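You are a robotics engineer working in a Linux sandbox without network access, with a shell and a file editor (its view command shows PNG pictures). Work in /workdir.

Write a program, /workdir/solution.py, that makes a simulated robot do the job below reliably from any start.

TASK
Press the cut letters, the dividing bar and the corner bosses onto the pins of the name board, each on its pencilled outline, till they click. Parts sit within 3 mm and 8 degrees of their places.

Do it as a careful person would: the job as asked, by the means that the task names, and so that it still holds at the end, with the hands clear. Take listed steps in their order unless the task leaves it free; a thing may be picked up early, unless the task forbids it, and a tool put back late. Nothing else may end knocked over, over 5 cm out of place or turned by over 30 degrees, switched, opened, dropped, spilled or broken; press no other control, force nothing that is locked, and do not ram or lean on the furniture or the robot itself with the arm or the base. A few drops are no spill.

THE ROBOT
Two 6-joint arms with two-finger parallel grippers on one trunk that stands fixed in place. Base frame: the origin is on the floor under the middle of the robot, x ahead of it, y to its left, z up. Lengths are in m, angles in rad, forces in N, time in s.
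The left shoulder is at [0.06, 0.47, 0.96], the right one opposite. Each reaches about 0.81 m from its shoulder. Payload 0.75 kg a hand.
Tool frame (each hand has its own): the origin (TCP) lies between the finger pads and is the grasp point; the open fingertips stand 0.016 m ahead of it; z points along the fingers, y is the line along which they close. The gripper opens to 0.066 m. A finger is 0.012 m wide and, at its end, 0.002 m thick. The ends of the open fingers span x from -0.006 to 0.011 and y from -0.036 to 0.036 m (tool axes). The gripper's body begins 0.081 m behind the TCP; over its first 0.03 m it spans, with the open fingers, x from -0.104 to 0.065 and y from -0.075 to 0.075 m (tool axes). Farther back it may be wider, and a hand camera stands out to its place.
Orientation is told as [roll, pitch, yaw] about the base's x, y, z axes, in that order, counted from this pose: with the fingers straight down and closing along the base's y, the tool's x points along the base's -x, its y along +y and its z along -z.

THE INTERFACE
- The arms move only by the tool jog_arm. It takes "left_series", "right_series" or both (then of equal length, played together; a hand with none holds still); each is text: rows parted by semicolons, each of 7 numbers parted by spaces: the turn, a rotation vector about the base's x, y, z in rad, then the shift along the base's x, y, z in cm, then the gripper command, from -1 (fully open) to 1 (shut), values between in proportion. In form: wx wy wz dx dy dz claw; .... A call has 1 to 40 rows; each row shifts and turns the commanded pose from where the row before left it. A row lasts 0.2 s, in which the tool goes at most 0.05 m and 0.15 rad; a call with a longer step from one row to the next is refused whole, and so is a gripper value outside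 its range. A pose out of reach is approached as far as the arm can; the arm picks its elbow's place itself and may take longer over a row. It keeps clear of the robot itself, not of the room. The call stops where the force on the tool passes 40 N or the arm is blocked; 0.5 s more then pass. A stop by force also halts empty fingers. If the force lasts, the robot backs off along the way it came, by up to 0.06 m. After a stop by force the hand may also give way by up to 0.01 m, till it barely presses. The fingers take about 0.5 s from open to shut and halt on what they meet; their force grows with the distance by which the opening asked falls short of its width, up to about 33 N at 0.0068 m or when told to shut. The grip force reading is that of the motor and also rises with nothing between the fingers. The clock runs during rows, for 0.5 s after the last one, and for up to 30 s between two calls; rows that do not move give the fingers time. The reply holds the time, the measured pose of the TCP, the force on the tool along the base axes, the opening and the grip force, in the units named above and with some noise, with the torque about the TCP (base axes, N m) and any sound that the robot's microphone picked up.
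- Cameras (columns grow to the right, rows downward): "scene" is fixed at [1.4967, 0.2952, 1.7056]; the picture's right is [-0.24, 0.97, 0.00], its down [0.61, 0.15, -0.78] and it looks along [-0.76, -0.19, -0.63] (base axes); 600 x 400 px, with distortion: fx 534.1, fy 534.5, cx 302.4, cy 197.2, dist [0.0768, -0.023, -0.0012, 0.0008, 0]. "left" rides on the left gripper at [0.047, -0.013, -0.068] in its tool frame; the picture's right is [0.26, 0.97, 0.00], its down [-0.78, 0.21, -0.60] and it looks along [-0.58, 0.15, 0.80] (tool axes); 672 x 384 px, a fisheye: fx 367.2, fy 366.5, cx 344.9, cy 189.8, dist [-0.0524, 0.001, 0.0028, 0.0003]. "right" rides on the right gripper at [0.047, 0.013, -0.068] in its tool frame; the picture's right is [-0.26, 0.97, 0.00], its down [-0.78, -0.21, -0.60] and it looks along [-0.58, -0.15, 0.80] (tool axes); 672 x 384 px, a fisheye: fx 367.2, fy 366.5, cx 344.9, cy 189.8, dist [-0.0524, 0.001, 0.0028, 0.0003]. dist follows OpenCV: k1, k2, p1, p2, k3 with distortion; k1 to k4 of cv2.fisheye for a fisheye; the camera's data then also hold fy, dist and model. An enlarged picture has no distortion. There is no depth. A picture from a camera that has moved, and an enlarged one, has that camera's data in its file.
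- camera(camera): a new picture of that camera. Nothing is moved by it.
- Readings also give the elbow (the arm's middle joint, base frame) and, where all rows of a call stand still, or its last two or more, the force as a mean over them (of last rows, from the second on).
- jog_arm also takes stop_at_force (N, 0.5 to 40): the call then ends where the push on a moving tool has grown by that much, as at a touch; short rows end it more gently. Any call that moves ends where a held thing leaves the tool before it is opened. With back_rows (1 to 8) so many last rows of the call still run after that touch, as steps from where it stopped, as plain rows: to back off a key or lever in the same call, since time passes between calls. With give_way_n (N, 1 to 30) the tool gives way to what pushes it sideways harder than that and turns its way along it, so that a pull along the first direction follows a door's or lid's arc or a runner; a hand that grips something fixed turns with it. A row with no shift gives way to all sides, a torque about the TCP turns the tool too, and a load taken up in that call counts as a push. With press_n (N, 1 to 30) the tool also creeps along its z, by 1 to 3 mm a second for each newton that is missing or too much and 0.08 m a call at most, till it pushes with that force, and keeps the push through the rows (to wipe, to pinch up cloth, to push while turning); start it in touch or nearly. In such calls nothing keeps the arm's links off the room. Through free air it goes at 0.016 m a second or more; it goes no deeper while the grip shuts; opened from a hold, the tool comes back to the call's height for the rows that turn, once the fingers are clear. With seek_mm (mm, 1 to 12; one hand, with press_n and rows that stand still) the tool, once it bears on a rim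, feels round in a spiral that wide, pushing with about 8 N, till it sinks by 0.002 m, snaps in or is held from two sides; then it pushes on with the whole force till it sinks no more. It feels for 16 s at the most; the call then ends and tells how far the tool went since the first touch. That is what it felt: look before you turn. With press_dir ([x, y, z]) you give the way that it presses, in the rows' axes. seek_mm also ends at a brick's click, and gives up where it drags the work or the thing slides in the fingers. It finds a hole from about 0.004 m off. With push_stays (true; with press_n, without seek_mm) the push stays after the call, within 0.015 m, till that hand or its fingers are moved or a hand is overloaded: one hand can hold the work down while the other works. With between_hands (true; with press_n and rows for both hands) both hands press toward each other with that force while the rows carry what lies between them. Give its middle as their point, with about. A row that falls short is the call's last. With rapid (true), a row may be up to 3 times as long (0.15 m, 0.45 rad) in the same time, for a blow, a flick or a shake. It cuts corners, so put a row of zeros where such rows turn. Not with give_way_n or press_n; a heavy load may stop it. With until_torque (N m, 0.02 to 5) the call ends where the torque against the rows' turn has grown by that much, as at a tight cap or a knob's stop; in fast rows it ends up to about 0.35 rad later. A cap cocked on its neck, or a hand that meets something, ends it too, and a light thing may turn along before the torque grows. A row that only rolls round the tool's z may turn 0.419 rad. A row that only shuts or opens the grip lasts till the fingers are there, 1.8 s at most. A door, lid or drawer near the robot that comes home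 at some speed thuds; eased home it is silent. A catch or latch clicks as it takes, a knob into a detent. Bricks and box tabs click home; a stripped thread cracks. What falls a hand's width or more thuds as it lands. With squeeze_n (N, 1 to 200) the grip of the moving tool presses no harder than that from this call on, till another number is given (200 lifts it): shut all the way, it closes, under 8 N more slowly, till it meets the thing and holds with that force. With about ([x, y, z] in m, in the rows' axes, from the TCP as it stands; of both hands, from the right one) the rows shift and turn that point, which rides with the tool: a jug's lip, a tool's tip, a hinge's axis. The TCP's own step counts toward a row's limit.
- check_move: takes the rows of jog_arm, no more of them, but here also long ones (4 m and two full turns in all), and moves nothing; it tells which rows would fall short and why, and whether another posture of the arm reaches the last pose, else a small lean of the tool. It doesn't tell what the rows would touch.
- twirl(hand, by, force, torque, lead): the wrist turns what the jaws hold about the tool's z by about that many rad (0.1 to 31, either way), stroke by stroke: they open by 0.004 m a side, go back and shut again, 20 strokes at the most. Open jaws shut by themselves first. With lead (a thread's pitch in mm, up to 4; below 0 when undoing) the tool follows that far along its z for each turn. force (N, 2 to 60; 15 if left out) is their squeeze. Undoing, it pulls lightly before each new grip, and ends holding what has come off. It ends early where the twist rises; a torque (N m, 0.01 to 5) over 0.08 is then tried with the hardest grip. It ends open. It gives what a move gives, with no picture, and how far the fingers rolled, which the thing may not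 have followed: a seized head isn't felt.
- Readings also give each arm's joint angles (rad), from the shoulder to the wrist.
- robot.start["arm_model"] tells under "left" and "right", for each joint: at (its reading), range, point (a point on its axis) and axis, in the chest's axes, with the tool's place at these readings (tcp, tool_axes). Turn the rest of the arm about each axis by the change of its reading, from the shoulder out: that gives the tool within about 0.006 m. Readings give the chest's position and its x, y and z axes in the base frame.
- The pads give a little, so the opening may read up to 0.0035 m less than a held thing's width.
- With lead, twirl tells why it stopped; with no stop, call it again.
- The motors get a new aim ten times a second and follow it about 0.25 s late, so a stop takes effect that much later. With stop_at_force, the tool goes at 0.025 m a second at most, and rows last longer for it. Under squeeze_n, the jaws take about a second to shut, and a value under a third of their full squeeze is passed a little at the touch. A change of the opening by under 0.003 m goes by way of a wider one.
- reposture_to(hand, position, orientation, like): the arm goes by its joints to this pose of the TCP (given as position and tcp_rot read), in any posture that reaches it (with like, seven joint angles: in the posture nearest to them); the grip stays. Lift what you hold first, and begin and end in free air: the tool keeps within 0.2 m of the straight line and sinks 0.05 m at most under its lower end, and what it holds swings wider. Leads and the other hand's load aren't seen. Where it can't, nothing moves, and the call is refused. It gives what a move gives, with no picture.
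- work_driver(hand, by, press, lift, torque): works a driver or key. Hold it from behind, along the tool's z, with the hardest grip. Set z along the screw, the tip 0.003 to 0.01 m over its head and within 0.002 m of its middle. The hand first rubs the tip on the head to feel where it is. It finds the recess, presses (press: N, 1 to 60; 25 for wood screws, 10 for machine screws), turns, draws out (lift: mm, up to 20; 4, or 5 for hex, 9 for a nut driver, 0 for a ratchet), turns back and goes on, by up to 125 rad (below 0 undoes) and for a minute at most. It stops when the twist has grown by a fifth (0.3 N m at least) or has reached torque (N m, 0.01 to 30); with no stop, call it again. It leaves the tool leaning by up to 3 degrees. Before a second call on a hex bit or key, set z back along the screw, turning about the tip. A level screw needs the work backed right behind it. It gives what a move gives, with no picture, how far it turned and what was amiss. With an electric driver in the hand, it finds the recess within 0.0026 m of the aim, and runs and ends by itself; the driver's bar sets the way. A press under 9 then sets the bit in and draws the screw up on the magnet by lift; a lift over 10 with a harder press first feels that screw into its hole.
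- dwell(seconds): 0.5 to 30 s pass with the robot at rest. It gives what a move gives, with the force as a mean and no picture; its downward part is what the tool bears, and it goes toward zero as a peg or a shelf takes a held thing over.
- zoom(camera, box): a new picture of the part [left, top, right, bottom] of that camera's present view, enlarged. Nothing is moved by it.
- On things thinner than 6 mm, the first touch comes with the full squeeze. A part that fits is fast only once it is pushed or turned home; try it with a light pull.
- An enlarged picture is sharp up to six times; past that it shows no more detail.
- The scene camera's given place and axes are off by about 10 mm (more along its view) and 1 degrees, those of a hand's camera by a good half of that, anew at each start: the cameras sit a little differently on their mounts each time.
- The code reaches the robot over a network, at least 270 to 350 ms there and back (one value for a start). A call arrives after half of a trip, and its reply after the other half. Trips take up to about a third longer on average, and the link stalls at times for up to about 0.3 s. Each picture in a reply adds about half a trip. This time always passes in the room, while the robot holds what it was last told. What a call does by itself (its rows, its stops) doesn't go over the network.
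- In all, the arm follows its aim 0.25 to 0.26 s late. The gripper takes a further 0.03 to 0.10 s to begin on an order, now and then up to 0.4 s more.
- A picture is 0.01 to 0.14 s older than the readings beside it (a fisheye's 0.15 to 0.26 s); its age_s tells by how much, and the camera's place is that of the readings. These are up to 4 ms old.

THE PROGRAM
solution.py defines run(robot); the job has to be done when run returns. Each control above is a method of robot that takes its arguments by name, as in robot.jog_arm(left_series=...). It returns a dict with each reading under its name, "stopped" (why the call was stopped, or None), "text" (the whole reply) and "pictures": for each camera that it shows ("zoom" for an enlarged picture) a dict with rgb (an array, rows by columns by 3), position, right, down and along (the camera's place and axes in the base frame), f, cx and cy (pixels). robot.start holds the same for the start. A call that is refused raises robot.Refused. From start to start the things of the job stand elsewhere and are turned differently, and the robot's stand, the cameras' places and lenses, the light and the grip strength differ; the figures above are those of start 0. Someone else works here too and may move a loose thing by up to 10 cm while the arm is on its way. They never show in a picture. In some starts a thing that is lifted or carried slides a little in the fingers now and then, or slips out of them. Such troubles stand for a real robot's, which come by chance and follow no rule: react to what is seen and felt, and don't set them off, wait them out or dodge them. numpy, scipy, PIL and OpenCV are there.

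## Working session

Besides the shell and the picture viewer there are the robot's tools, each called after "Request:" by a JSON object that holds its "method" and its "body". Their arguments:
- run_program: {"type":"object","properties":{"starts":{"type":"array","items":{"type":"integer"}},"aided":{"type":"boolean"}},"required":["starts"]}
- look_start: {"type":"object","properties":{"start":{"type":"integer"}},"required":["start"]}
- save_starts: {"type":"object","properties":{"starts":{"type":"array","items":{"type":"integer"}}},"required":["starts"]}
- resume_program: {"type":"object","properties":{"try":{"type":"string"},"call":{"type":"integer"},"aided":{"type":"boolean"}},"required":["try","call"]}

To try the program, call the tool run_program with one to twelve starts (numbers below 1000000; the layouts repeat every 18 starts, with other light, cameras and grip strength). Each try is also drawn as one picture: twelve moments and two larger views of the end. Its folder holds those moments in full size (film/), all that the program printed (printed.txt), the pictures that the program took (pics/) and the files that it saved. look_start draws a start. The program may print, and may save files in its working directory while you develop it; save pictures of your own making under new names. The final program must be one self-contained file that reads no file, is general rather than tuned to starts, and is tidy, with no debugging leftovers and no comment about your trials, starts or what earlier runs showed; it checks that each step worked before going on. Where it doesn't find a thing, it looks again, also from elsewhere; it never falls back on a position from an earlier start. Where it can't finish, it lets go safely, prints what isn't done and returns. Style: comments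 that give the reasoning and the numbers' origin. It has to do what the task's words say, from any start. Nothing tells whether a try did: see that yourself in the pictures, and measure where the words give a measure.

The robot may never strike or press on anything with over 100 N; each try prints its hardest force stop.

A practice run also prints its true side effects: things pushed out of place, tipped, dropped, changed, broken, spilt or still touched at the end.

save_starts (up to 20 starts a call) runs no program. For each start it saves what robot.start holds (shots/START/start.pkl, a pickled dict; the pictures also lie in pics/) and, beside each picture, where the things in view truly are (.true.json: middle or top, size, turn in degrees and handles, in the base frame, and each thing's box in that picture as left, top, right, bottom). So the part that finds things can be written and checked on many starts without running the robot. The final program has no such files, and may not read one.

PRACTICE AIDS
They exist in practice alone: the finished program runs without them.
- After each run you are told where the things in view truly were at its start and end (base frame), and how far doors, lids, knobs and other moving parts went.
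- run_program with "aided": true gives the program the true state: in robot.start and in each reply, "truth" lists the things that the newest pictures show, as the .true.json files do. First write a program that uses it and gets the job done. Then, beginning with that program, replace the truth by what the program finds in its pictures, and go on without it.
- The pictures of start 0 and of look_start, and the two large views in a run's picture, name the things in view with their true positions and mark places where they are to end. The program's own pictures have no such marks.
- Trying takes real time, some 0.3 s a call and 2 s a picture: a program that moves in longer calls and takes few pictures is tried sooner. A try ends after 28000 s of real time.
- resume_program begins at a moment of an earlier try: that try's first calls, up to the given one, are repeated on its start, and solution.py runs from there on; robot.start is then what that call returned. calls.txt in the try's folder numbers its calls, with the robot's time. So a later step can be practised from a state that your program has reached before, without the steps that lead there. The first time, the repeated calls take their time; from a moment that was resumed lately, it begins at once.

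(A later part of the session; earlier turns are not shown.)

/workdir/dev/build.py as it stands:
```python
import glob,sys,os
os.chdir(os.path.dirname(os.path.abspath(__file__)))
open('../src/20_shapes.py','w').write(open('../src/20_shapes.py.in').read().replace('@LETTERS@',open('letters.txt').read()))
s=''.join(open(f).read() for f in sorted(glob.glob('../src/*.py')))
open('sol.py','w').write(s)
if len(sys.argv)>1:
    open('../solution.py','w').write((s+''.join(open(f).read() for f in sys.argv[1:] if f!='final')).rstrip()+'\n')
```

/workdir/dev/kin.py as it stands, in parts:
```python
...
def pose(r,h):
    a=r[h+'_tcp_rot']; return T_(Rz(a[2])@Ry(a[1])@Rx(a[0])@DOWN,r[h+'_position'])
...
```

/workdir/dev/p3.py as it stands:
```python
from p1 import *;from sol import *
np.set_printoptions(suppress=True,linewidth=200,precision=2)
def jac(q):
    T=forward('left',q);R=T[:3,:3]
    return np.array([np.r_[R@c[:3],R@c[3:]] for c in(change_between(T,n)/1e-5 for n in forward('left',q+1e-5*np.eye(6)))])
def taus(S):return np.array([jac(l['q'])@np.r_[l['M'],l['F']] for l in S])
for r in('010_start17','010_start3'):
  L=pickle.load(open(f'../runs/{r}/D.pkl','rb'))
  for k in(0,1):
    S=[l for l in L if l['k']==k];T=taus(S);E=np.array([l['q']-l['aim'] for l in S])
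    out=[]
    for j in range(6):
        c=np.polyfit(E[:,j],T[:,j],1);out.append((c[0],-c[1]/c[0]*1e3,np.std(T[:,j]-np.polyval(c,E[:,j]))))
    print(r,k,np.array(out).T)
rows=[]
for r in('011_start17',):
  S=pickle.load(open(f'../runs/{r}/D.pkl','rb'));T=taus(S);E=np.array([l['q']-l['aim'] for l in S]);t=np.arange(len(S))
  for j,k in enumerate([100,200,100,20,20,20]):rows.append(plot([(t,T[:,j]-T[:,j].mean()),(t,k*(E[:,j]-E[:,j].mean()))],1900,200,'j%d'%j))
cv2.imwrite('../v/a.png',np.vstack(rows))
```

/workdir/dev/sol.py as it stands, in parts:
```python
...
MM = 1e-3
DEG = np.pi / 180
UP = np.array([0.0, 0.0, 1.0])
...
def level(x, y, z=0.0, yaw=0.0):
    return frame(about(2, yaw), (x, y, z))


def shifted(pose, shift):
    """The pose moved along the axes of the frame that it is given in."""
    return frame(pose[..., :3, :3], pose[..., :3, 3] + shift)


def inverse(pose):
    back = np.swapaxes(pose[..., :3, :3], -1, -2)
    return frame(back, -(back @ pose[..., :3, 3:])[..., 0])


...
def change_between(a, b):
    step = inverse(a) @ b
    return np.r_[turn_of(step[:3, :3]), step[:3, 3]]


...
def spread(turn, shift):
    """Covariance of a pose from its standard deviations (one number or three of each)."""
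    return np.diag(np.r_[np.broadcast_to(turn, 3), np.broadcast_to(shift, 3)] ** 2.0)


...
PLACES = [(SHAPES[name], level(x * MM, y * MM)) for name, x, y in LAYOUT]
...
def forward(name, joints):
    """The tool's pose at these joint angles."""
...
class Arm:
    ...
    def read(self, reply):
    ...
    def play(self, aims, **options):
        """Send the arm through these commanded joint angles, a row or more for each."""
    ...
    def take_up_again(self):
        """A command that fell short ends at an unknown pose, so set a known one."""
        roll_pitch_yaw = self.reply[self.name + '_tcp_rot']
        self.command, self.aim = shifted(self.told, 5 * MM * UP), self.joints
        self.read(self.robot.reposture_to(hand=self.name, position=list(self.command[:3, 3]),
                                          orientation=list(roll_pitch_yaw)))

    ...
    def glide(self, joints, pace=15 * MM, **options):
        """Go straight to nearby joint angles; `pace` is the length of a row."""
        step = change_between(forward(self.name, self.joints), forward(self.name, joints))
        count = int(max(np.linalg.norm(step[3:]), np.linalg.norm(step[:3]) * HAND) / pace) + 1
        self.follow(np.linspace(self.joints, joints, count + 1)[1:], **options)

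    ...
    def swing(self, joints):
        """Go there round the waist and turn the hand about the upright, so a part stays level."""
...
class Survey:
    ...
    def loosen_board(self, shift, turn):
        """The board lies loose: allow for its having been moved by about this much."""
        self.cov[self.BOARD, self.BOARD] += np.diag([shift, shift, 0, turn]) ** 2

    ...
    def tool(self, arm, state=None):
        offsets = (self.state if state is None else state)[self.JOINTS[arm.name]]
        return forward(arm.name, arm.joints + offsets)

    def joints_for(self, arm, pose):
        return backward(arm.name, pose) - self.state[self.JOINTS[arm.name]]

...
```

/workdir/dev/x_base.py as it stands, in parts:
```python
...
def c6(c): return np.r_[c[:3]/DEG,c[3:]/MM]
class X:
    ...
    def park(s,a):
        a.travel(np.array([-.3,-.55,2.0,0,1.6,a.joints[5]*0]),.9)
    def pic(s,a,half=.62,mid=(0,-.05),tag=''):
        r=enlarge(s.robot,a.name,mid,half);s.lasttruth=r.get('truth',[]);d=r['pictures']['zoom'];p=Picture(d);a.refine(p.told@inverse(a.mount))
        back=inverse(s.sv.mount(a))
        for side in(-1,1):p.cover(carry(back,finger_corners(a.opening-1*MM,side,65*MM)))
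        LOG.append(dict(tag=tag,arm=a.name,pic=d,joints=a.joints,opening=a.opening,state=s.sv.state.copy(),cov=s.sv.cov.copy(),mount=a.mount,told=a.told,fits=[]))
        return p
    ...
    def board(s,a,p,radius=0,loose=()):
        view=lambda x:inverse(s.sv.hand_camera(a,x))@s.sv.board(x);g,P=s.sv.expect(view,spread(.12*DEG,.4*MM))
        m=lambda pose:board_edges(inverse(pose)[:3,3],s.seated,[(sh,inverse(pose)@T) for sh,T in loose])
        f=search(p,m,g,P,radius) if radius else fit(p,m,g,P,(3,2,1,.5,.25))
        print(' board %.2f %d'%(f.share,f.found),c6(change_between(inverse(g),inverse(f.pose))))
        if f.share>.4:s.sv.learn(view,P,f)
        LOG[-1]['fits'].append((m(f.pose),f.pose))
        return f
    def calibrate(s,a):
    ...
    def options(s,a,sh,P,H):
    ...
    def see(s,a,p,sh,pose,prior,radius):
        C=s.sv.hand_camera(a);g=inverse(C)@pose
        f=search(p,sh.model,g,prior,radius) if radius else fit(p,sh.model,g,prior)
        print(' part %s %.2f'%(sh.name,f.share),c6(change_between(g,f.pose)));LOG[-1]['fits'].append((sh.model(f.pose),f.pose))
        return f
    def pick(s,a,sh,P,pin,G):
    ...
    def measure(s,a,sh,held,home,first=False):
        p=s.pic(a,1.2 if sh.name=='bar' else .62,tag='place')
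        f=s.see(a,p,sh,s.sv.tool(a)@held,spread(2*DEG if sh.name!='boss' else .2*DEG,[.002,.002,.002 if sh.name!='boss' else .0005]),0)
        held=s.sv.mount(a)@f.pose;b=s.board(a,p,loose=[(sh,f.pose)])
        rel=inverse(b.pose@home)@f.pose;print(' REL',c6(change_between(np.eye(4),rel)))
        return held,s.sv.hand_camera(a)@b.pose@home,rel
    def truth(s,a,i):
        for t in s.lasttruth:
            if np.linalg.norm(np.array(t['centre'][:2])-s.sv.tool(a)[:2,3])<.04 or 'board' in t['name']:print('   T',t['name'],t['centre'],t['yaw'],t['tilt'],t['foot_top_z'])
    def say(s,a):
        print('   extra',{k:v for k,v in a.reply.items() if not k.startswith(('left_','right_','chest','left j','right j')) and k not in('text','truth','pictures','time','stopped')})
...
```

View /workdir/v/a.png

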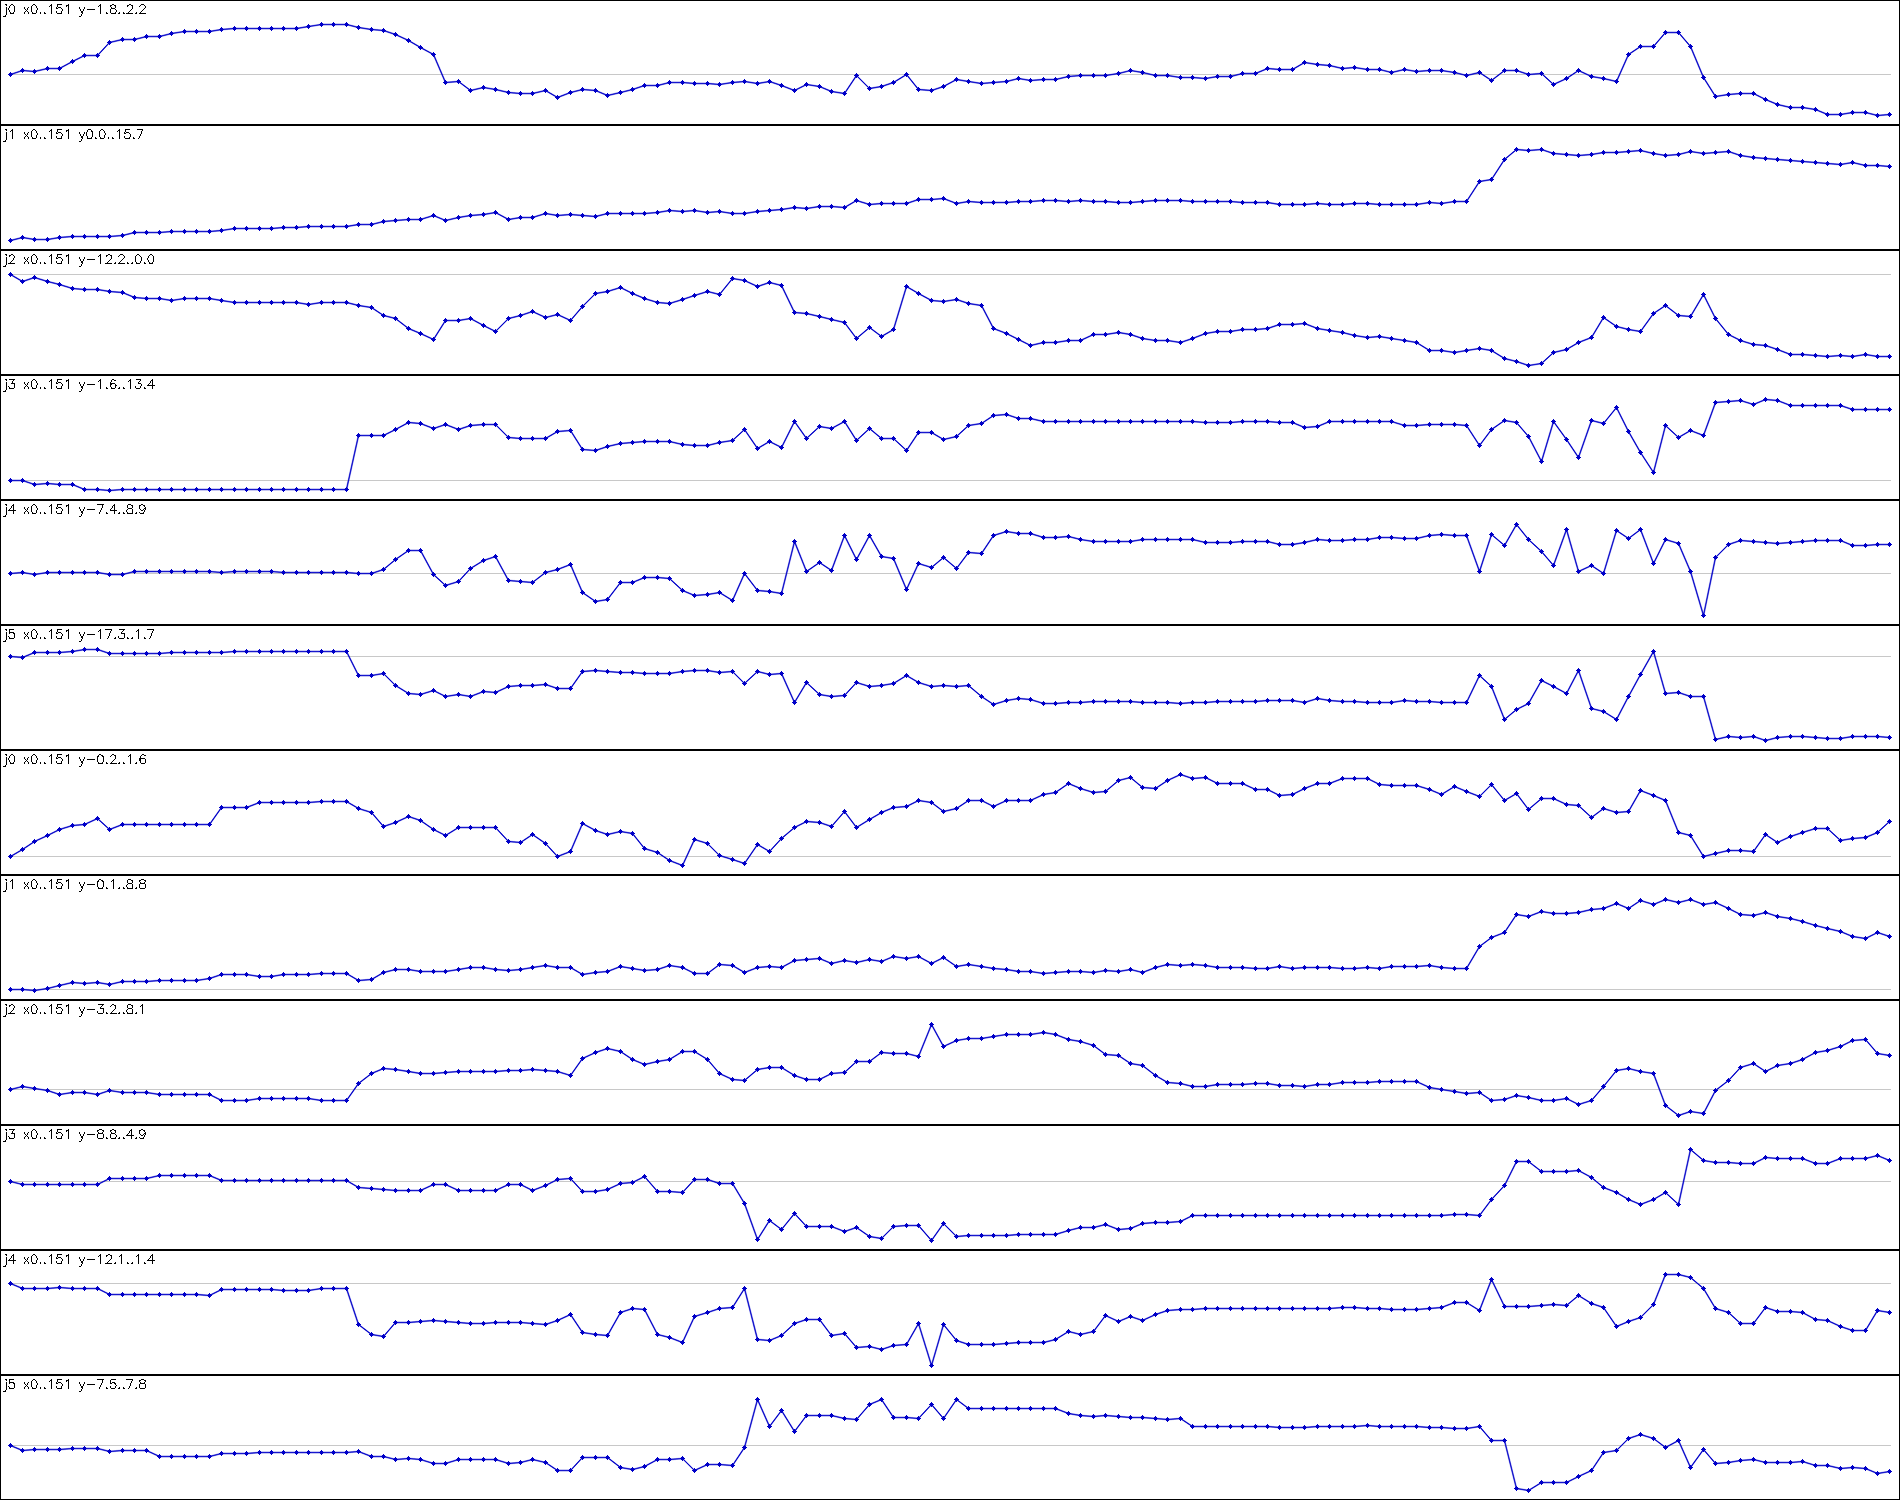

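```bash
cd /workdir/dev; python3 p3.py; python3 - <<'E'
import pickle
s=pickle.load(open('../shots/0/start.pkl','rb'))
print(s.keys()); print(s['text'][:3000])
E
```

```text
010_start17 0 [[ -1.65  50.33  85.84   6.47  99.41   2.14]
 [ 42.64  18.72 -14.37  16.7   35.61 -19.76]
 [  0.47   0.75   1.43   0.11   0.74   0.03]]
010_start17 1 [[  9.46  50.63 159.04   8.55  80.47   2.53]
 [ 11.21  -3.39   7.21 -23.05  -0.77  32.4 ]
 [  0.32   0.43   0.96   0.16   0.44   0.03]]
010_start3 0 [[ 79.59  45.39 180.44   9.   113.31   4.55]
 [  1.65  18.34 -19.61  16.29  40.25 -19.49]
 [  0.41   0.7    1.27   0.11   0.61   0.04]]
010_start3 1 [[ 37.27  44.17 246.21  20.16  54.76   3.44]
 [  9.25  -5.34   4.94 -26.64   1.53  30.02]
 [  0.29   0.39   0.75   0.13   0.38   0.04]]
dict_keys(['stopped', 'text', 'time', 'left_position', 'left_tcp_rot', 'left_force', 'left_wrist_torque', 'left_grip_width', 'left_finger_force', 'left_joint angles', 'left_elbow', 'right_position', 'right_tcp_rot', 'right_force', 'right_wrist_torque', 'right_grip_width', 'right_finger_force', 'right_joint angles', 'right_elbow', 'chest position', 'chest axes', 'pictures', 'arm_model'])
time: 0.0
left_position: [0.3065, 0.1781, 1.0766]
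left_tcp_rot: [0.009, 0.007, -0.002]
left_force: [-0.2, 0.2, -0.8]
left_wrist_torque: [-0.03, 0.03, 0.03]
left_grip_width: 0.0658
left_finger_force: 0.1
left_joint angles: [0.869, 0.086, 0.0, 1.41, 0.0, 1.658, 0.867]
left_elbow: [0.1111, 0.4058, 1.2551]
right_position: [0.3383, -0.1041, 0.9734]
right_tcp_rot: [-0.01, 0.007, 0.0]
right_force: [0.0, -0.3, 0.5]
right_wrist_torque: [0.02, 0.02, 0.01]
right_grip_width: 0.0657
right_finger_force: 0.0
right_joint angles: [0.92, 0.375, 0.0, 1.342, 0.0, 1.436, 0.92]
right_elbow: [0.1597, -0.3384, 1.2162]
chest position: [0.0001, -0.0001, 0.9598]
chest axes: [[1.0, 0.0, 0.0], [0.0, 1.0, 0.0], [0.0, 0.0, 1.0]]
```

```bash
cd /workdir/dev
cat > x5.py <<'E'
from scipy.optimize import lsq_linear
def rowz(a,rows,**kw):
    a.read(a.robot.jog_arm(**{a.name+'_series':'; '.join('0 0 0 0 0 %f %f'%(d,a.claw) for d in rows)},**kw))
def creep(s,a,sh,held,H,height,n,tag=''):
    arm_r=max(np.linalg.norm(sh.holes,axis=1).max(),3*MM)
    W=1/np.array([1*DEG,1*DEG,.2*MM/arm_r,.2*MM,.2*MM,.3*MM])
    for k in range(n):
        now=s.sv.tool(a)@held;e=change_between(H,now)
        down=np.clip(e[5]-height,0,.9*MM)
        print('   c%s'%tag,c6(e),'lag',(a.joints-a.aim)*1e3,'F',a.force)
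        if e[5]<height+.3*MM and np.linalg.norm(e[3:5])+abs(e[2])*arm_r<.45*MM and k>0:break
        q=a.joints+s.sv.state[s.sv.JOINTS[a.name]]
        J=np.array([change_between(now,p@held)/1e-5 for p in forward(a.name,q+1e-5*np.eye(6))]).T
        want=-e;want[5]=-down
        dq=lsq_linear(np.vstack([J*W[:,None],np.eye(6)/.01]),np.r_[want*W,np.zeros(6)],bounds=([-1,0,-1,-1,-1,-1],1)).x
        dq*=[.8,1,.8,.8,.8,.8]
        st=J@dq;dq*=min(1,1.2*MM/np.linalg.norm(st[3:]),.006/np.linalg.norm(st[:3]))
        a.play([a.aim+dq])
    return e
def main(robot):
    s=X(robot);mode=int(robot.start['truth'][0]['centre'][0]*1000)%2
    for a in s.arms.values():a.take_up_again();a.sag[1]=.024
    name='left';a=s.arms[name];s.park(s.arms['right']);s.calibrate(a)
    done=0
    for i in (8,6,12,2,13,7):
        sh,home=PLACES[i-1];t=s.tr[i];P=level(*t['centre'][:2],.74,t['yaw']*DEG)
        if i>9:home=PLACES[9+(i==13)*2][1]
        c,pin,lean,G=s.options(a,sh,P,s.sv.board()@home);print('PART',i,sh.name,c,pin*1e3,lean/DEG)
        if c>50:continue
        held=s.pick(a,sh,P,pin,G)
        if held is None:continue
        H=s.sv.board()@home;a.swing(s.sv.joints_for(a,shifted(H,.035*UP)@inverse(held)))
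        a.glide(s.sv.joints_for(a,shifted(H,.022*UP)@inverse(held)));s.sv.loosen_board(.002,.01)
        held,H,rel=s.measure(a,sh,held,home)
        a.glide(s.sv.joints_for(a,shifted(H,.0155*UP)@inverse(held)))
        creep(s,a,sh,held,H,.012,8)
        held,H,rel=s.measure(a,sh,held,home)
        e=creep(s,a,sh,held,H,.003,16,'d')
        held,H,rel=s.measure(a,sh,held,home)
        own=done%2==0
        if own:
            K=np.array([80,100,200,12,60,5.]);now=s.sv.tool(a)@held;q=a.joints+s.sv.state[s.sv.JOINTS[a.name]]
            Jz=np.array([((p@held)[2,3]-now[2,3])/1e-5 for p in forward(a.name,q+1e-5*np.eye(6))]);base=a.aim.copy();print('  Jz',Jz)
            for F in range(2,31,2):
                a.play([base-Jz*F/K]);print('   p',F,c6(change_between(H,s.sv.tool(a)@held)),'lag',(a.joints-a.aim)*1e3,'F',a.force,a.reply.get('heard'))
                if a.reply.get('heard'):break
            a.play([a.joints-a.sag]);print('   rel',c6(change_between(H,s.sv.tool(a)@held)))
        else:
            rowz(a,[0,0],press_n=20,press_dir=[0,0,-1],seek_mm=3);print(' SEEK t',a.reply['time'],a.force,c6(change_between(H,s.sv.tool(a)@held)));s.say(a)
        s.sv.loosen_board(.003,.02);s.measure(a,sh,held,home)
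        a.claw=1-2*(pin[3]+.005)/.066;rowz(a,[0,0]);rowz(a,[1]*6)
        a.take_up_again()
        p=s.pic(a,tag='after');f=s.see(a,p,sh,H,spread(3*DEG if i<10 else .1*DEG,.005),.005);s.sv.loosen_board(.003,.02);b=s.board(a,p,.01,loose=[(sh,f.pose)]);print(' FINAL',c6(change_between(b.pose@home,f.pose)));s.truth(a,i)
        s.seated.append((sh,home));done+=1
        if done==4:break
E
python3 build.py x_base.py x5.py
```

```text
(no output)
```

Request:
{"method": "run_program", "body": {"starts": [3,10,12], "aided": true}}

```text
start 3: the program ran to its end; ended at 309 s after 204 calls; force stops 0; side effects: none; picture: runs/013_start3/film.png
truly, at the start (base frame, m): name board middle [0.424, 0.184, 0.75], turned -93.0 degrees; cut letter middle [0.321, -0.117, 0.746], turned 8.0 degrees; cut letter middle [0.501, 0.459, 0.746], turned 80.0 degrees; cut letter middle [0.431, -0.129, 0.746], turned 20.0 degrees; cut letter middle [0.337, -0.269, 0.746], turned -108.0 degrees; cut letter middle [0.431, -0.032, 0.746], turned -159.0 degrees; cut letter middle [0.337, 0.417, 0.746], turned -26.0 degrees; cut letter middle [0.429, 0.542, 0.746], turned 3.0 degrees; cut letter middle [0.332, 0.544, 0.746], turned 45.0 degrees; dividing bar middle [0.402, -0.183, 0.746], turned 0.0 degrees; corner boss middle [0.319, -0.019, 0.748], turned 8.0 degrees; corner boss middle [0.532, -0.263, 0.748], turned -162.0 degrees; corner boss middle [0.401, 0.418, 0.748], turned 115.0 degrees; corner boss middle [0.497, 0.382, 0.748], turned -149.0 degrees; set square middle [0.593, 0.376, 0.741], turned 102.0 degrees; clip jaw middle [0.57, 0.537, 0.754], turned to -0.0 degrees (shut 0.0, open 40.0)
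truly, at the end (base frame, m): name board middle [0.432, 0.181, 0.75], turned -94.0 degrees; cut letter middle [0.321, -0.117, 0.746], turned 8.0 degrees; cut letter middle [0.48, 0.195, 0.758], turned -93.0 degrees; cut letter middle [0.431, -0.129, 0.746], turned 20.0 degrees; cut letter middle [0.337, -0.269, 0.746], turned -108.0 degrees; cut letter middle [0.431, -0.032, 0.746], turned -159.0 degrees; cut letter middle [0.38, 0.226, 0.758], turned -94.0 degrees; cut letter middle [0.429, 0.542, 0.746], turned 3.0 degrees; cut letter middle [0.368, 0.076, 0.758], turned -95.0 degrees; dividing bar middle [0.402, -0.183, 0.746], turned 0.0 degrees; corner boss middle [0.319, -0.019, 0.748], turned 8.0 degrees; corner boss middle [0.532, -0.263, 0.748], turned -162.0 degrees; corner boss middle [0.546, 0.316, 0.748], turned -103.0 degrees; corner boss middle [0.497, 0.382, 0.748], turned -149.0 degrees; paper weight middle [0.665, 0.215, 0.763], turned 90.0 degrees; set square middle [0.593, 0.376, 0.741], turned 102.0 degrees
truly, parts that move: clip jaw turns from 0 (shut) to 40 (open) degrees: -0 at the start, -0 to -0 on the way, -0 at the end
3  0.01  1.06 11.66]
   cd [ 0.08  0.89 -0.03  0.01  1.03 11.66] lag [-0.86  8.32  6.38 -8.65  3.51  8.29] F [-4.1  4.8  2.1]
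   cd [-0.03  0.64  0.    1.04 -0.08 11.42] lag [ 0.59  7.22  6.05 -6.28  2.59  8.03] F [-1.5  1.1  1.5]
   cd [ 0.01  0.42 -0.02  1.62 -0.1  11.34] lag [ 2.37  5.9   6.02 -7.71  0.09 11.35] F [-0.8  0.5  2.5]
   cd [-0.1   0.4  -0.15  1.27  0.13 10.9 ] lag [ 1.99  5.74  4.89 -3.92 -1.99  5.04] F [-0.4  0.3  1.9]
   cd [ 0.02  0.58 -0.11  0.23  0.71 10.94] lag [  2.58   5.34   4.18 -10.82   0.38   8.86] F [ 1.1 -2.   2.1]
   cd [ 0.03  0.59 -0.11  0.1   0.71 10.77] lag [  2.52   4.84   3.41 -13.91   1.06   9.2 ] F [ 0.5 -1.9  2.1]
   cd [ 0.04  0.41  0.11  0.08  0.75 10.48] lag [  2.11   4.54   2.54 -16.17   0.99  13.43] F [ 1.  -0.7  2.8]
   cd [-0.77  0.48 -0.22  0.1  -1.96  8.13] lag [  1.23   4.92   2.52   9.4   -0.03 -15.05] F [-1.8  2.2  3.4]
   cd [-0.83  0.45 -0.11  0.11 -2.03  7.98] lag [  3.15   2.29   4.23  12.65   2.49 -16.85] F [-2.   2.1  3.4]
   cd [-0.6   0.48  0.12 -0.   -1.68  7.03] lag [ 6.4   2.76  6.68 -0.25  4.49  0.52] F [-3.4  1.7  3. ]
   cd [-0.66  0.49  0.12 -0.03 -1.5   5.94] lag [7.66 2.75 7.49 0.78 5.65 1.14] F [-4.4  2.1  3.6]
   cd [-0.71  0.56  0.06 -0.03 -1.38  4.97] lag [9.23 2.41 8.35 1.36 7.43 1.04] F [-4.4  1.3  3.8]
   cd [-0.77  0.28  0.02 -0.28 -0.18  3.56] lag [ 6.32  2.85  9.31  2.41  1.36 -0.3 ] F [-6.1  0.8  2.5]
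   cd [-0.77  0.24  0.01 -0.29 -0.05  3.46] lag [ 5.93  1.31 10.1   2.77  1.41 -1.11] F [-4.2  1.8  3.1]
   cd [-0.84  0.28 -0.09 -0.27 -0.1   1.99] lag [ 5.51  3.58  9.96  1.24  0.2  -1.37] F [-4.2  1.5  3.3]
 part na 0.73 [ 0.81  0.27  0.41 -0.17  0.02  0.35]
 board 0.80 400 [-0.2   0.24  0.1   0.29  0.95 -0.56]
 REL [-0.03  0.54  0.24 -0.25  0.15  2.09]
 SEEK t 303.0 [0.  1.2 3. ] [ 2.12  0.12  0.28  1.82  5.78 -0.5 ]
   extra {'the left tool went since the first touch': [0.0056, -0.002, -0.0016], 'heard': 'snap', 'stopped in row 2 (left hand)': 'it sank and bears again, or is held from two sides; the commanded pose is now the measured one'}
 part na 0.70 [-2.06 -0.68  0.28  0.04 -0.69  0.3 ]
 board 0.82 344 [-0.18  0.14  0.4  -3.14  6.08 -0.59]
 REL [ 0.18 -0.5   0.25 -0.04  0.03  0.07]
 part na 0.71 [ 0.51 -0.34  0.55  2.02  5.3  -0.51]
 board 0.83 1176 [-0.04  0.01 -0.03  0.35 -0.55 -1.2 ]
 FINAL [ 0.56 -0.11  0.23 -0.03  0.16 -0.03]
   T name board [0.432, 0.181, 0.75] -94.0 0 [0.74, 0.761]
   T cut letter [0.48, 0.195, 0.758] -93.0 0 [0.752, 0.764]
real 374.8565089702606

start 10: the program crashed; ended at 102 s after 59 calls; force stops 1, the hardest at 40 N; side effects: nb letter is still touched; picture: runs/013_start10/film.png
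truly, at the start (base frame, m): name board middle [0.451, 0.17, 0.75], turned -93.0 degrees; cut letter middle [0.54, -0.31, 0.746], turned 149.0 degrees; cut letter middle [0.526, 0.56, 0.746], turned -177.0 degrees; cut letter middle [0.47, -0.13, 0.746], turned 79.0 degrees; cut letter middle [0.486, -0.055, 0.746], turned -83.0 degrees; cut letter middle [0.629, 0.035, 0.746], turned 115.0 degrees; cut letter middle [0.624, 0.328, 0.747], turned -142.0 degrees; cut letter middle [0.585, 0.404, 0.746], turned 2.0 degrees; cut letter middle [0.408, 0.426, 0.746], turned -11.0 degrees; dividing bar middle [0.47, -0.239, 0.746], turned -3.0 degrees; corner boss middle [0.569, -0.101, 0.748], turned 59.0 degrees; corner boss middle [0.394, -0.042, 0.748], turned 106.0 degrees; corner boss middle [0.385, 0.512, 0.748], turned -74.0 degrees; corner boss middle [0.458, 0.467, 0.748], turned -114.0 degrees; clip jaw middle [0.62, 0.487, 0.754], turned to -0.0 degrees (shut 0.0, open 40.0); binder clip middle [0.626, 0.485, 0.748], turned 160.0 degrees
truly, at the end (base frame, m): name board middle [0.451, 0.17, 0.75], turned -93.0 degrees; cut letter middle [0.54, -0.31, 0.746], turned 149.0 degrees; cut letter middle [0.526, 0.56, 0.746], turned -177.0 degrees; cut letter middle [0.47, -0.13, 0.746], turned 79.0 degrees; cut letter middle [0.486, -0.055, 0.746], turned -83.0 degrees; cut letter middle [0.629, 0.035, 0.746], turned 115.0 degrees; cut letter middle [0.624, 0.328, 0.747], turned -142.0 degrees; cut letter middle [0.585, 0.404, 0.746], turned 2.0 degrees; cut letter middle [0.393, 0.07, 0.766], turned -94.0 degrees; dividing bar middle [0.47, -0.239, 0.746], turned -3.0 degrees; corner boss middle [0.569, -0.101, 0.748], turned 59.0 degrees; corner boss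 middle [0.394, -0.042, 0.748], turned 106.0 degrees; corner boss middle [0.385, 0.512, 0.748], turned -74.0 degrees; corner boss middle [0.458, 0.467, 0.748], turned -114.0 degrees; paper weight middle [0.715, 0.165, 0.763], turned 90.0 degrees; set square middle [0.644, 0.326, 0.741], turned 102.0 degrees
truly, parts that move: clip jaw turns from 0 (shut) to 40 (open) degrees: -0 at the start, -0 to -0 on the way, -0 at the end
2]
   cd [-0.25 -0.01 -0.17 -0.2  -0.92 10.35] lag [-2.47 27.13  4.98  2.34 -1.49 -3.79] F [-8.3  7.2  0.1]
   cd [-0.17 -0.03 -0.19  0.01 -0.76 10.53] lag [-1.58 24.87  6.02  2.17  0.63 -4.1 ] F [-8.2  7.8  1.2]
   cd [ 0.54 -0.18 -0.24  1.57  2.61 15.41] lag [ -0.5   21.71 -11.46  -2.83  10.57  -0.68] F [-12.3  11.2   2.4]
   cd [ 0.3   0.1  -0.09  0.51  1.41 11.75] lag [-0.71 25.09 -6.9  -3.61  3.57  0.1 ] F [ 6.  -4.6  0. ]
 part o 0.66 [-0.02  0.13  0.09 -0.05 -0.03 -0.  ]
 board 0.92 473 [ 0.13  0.03 -0.01 -0.24  0.05 -0.54]
 REL [ 0.19  0.24  0.01  0.53  0.97 12.04]
  Jz [ 0.   -0.51 -0.21  0.07  0.08  0.  ]
   p 2 [ 0.12  0.99  0.12 -2.32  0.2   8.49] lag [-1.13 16.52 -1.86 -0.69  3.83  3.63] F [-11.5  11.2   1.7] None
   p 4 [ 0.24  1.04  0.28 -2.34  0.73  7.66] lag [-1.39  7.45 -4.17  9.41  3.62  5.98] F [-3.9  1.8  9.9] None
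   p 6 [ 0.44  1.38 -0.09 -2.62  0.53  7.48] lag [  1.57  -0.95 -10.55  13.13  10.15   5.65] F [-11.4   7.7  11. ] None
   p 8 [ 0.47  1.71 -0.37 -2.74  0.6   7.39] lag [  3.56  -5.1  -24.79  19.18  22.15   7.22] F [-9.7  6.8 16.3] None
   p 10 [ 0.76  1.66 -0.38 -2.44  1.    7.26] lag [  4.36 -18.   -22.72  28.13  18.82   6.66] F [  7.1 -10.   21.1] None
   p 12 [ 1.01  1.81 -0.53 -2.8   0.84  7.  ] lag [  6.06 -31.87 -18.08  34.28  16.67   5.54] F [-7.4  3.4 26.5] None
   p 14 [ 1.26  1.87 -0.89 -2.8   1.17  5.95] lag [  7.72 -39.87 -22.44  40.4   17.96   1.44] F [-7.   2.5 29.4] None
   p 16 [ 1.55  2.12 -1.06 -3.09  1.49  5.32] lag [  9.6  -49.46 -25.29  45.05  19.54   1.92] F [ 3.2 -7.8 31. ] None
   p 18 [ 2.02  2.37 -1.32 -3.29  2.1   3.89] lag [ 12.14 -58.85 -26.8   47.38  17.39   0.95] F [ 0.1 -6.9 32.3] None
real 90.38814043998718
Traceback (most recent call last):
  File "solution.py", line 981, in run
    try:main(robot)
        ~~~~^^^^^^^
  File "solution.py", line 1028, in main
    a.play([base-Jz*F/K]);print('   p',F,c6(change_between(H,s.sv.tool(a)@held)),'lag',(a.joints-a.aim)*1e3,'F',a.force,a.reply.get('heard'))
    ~~~~~~^^^^^^^^^^^^^^^
  File "solution.py", line 692, in play
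    raise Halted(self.reply['stopped'])
<run_path>.Halted: stopped in row 1 (left hand): the force on the tool passed its limit at 40 N (the readings are from after the stop); the commanded pose is now the measured one

start 12: the program crashed; ended at 240 s after 146 calls; force stops 0; side effects: none; picture: runs/013_start12/film.png
truly, at the start (base frame, m): name board middle [0.443, 0.145, 0.75], turned -89.0 degrees; cut letter middle [0.394, -0.358, 0.746], turned 30.0 degrees; cut letter middle [0.556, 0.386, 0.746], turned -25.0 degrees; cut letter middle [0.577, -0.062, 0.746], turned -47.0 degrees; cut letter middle [0.332, -0.183, 0.746], turned 154.0 degrees; cut letter middle [0.416, -0.096, 0.746], turned 120.0 degrees; cut letter middle [0.47, 0.438, 0.746], turned -59.0 degrees; cut letter middle [0.367, 0.461, 0.746], turned 104.0 degrees; cut letter middle [0.434, 0.596, 0.746], turned 165.0 degrees; dividing bar middle [0.399, -0.252, 0.746], turned 1.0 degrees; corner boss middle [0.477, -0.316, 0.748], turned 73.0 degrees; corner boss middle [0.616, 0.002, 0.748], turned 84.0 degrees; corner boss middle [0.476, 0.368, 0.748], turned 150.0 degrees; corner boss middle [0.46, 0.523, 0.748], turned 8.0 degrees; clip jaw middle [0.57, 0.487, 0.754], turned to -0.0 degrees (shut 0.0, open 40.0); binder clip middle [0.576, 0.485, 0.748], turned 160.0 degrees
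truly, at the end (base frame, m): name board middle [0.442, 0.147, 0.75], turned -89.0 degrees; cut letter middle [0.394, -0.358, 0.746], turned 30.0 degrees; cut letter middle [0.556, 0.386, 0.746], turned -25.0 degrees; cut letter middle [0.577, -0.062, 0.746], turned -47.0 degrees; cut letter middle [0.332, -0.183, 0.746], turned 154.0 degrees; cut letter middle [0.416, -0.096, 0.746], turned 120.0 degrees; cut letter middle [0.386, 0.186, 0.758], turned -89.0 degrees; cut letter middle [0.367, 0.461, 0.746], turned 104.0 degrees; cut letter middle [0.387, 0.036, 0.758], turned -88.0 degrees; dividing bar middle [0.399, -0.252, 0.746], turned 1.0 degrees; corner boss middle [0.477, -0.316, 0.748], turned 73.0 degrees; corner boss middle [0.616, 0.002, 0.748], turned 84.0 degrees; corner boss middle [0.518, 0.294, 0.761], turned -88.0 degrees; corner boss middle [0.46, 0.523, 0.748], turned 8.0 degrees; set square middle [0.593, 0.326, 0.741], turned 102.0 degrees; clip jaw middle [0.57, 0.487, 0.754], turned to -0.0 degrees (shut 0.0, open 40.0)
truly, parts that move: clip jaw turns from 0 (shut) to 40 (open) degrees: -0 at the start, -0 to -0 on the way, -0 at the end
] lag [ -1.72   1.15   5.25  11.61   1.6  -10.85] F [-1.4  0.8  3.8] None
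   p 4 [-0.84  0.88 -0.18 -0.92 -0.93 -2.88] lag [-1.16 -7.83  2.69  7.14  1.39 -2.46] F [-6.1 -0.8  7.9] None
   p 6 [-0.83  0.96 -0.31 -0.96 -0.86 -3.  ] lag [ -1.   -16.92  -1.14  12.05   2.06  -1.24] F [-6.2 -0.6 14. ] snap
   rel [-0.89  1.05 -0.24 -0.92 -0.88 -2.91]
 part boss 0.93 [-0.02 -0.06  0.    0.    0.02  0.13]
 board 0.93 158 [-0.01 -0.02  0.21 -0.32 -1.19 -0.69]
 REL [-0.98  0.99 -0.54  0.33 -0.46 -2.76]
 part boss 0.98 [-0.   -0.    0.   -0.29 -1.12 -7.06]
 board 0.93 509 [-0.05 -0.01 -0.05  0.29 -0.27 -0.52]
 FINAL [-0.08  0.07 -0.15  0.52 -0.46 -7.07]
   T name board [0.442, 0.147, 0.75] -89.0 0 [0.74, 0.761]
   T corner boss [0.518, 0.294, 0.761] -88.0 0 [0.752, 0.769]
PART 2 na 0.5108318464045305 [  -2.74   -8.45 2094.4    52.44  510.83] 29.999999999999996
 part na 0.75 [ 0.62 -0.6  -0.31 -0.87  0.06 -1.14]
real 270.3149747848511
Traceback (most recent call last):
  File "solution.py", line 981, in run
    try:main(robot)
        ~~~~^^^^^^^
  File "solution.py", line 1013, in main
    held=s.pick(a,sh,P,pin,G)
  File "solution.py", line 963, in pick
    s.goto(a,shifted(P@G,.014*UP),2);s.goto(a,P@G)
    ~~~~~~^^^^^^^^^^^^^^^^^^^^^^^^^^
  File "solution.py", line 951, in goto
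    a.settle(s.sv.joints_for(a,T),tries);e=change_between(T,s.sv.tool(a))
    ~~~~~~~~^^^^^^^^^^^^^^^^^^^^^^^^^^^^
  File "solution.py", line 728, in settle
    self.glide(np.where(off, joints, self.joints))
    ~~~~~~~~~~^^^^^^^^^^^^^^^^^^^^^^^^^^^^^^^^^^^^
  File "solution.py", line 720, in glide
    self.follow(np.linspace(self.joints, joints, count + 1)[1:], **options)
    ~~~~~~~~~~~^^^^^^^^^^^^^^^^^^^^^^^^^^^^^^^^^^^^^^^^^^^^^^^^^^^^^^^^^^^^
  File "solution.py", line 711, in follow
    self.play(np.vstack([aims, aims[-1:]]), **options)
    ~~~~~~~~~^^^^^^^^^^^^^^^^^^^^^^^^^^^^^^^^^^^^^^^^^
  File "solution.py", line 688, in play
    self.read(self.robot.jog_arm(**series, **options))
              ~~~~~~~~~~~~~~~~~~^^^^^^^^^^^^^^^^^^^^^
Refused: -1.01332 is not a number from -1 to 1
```

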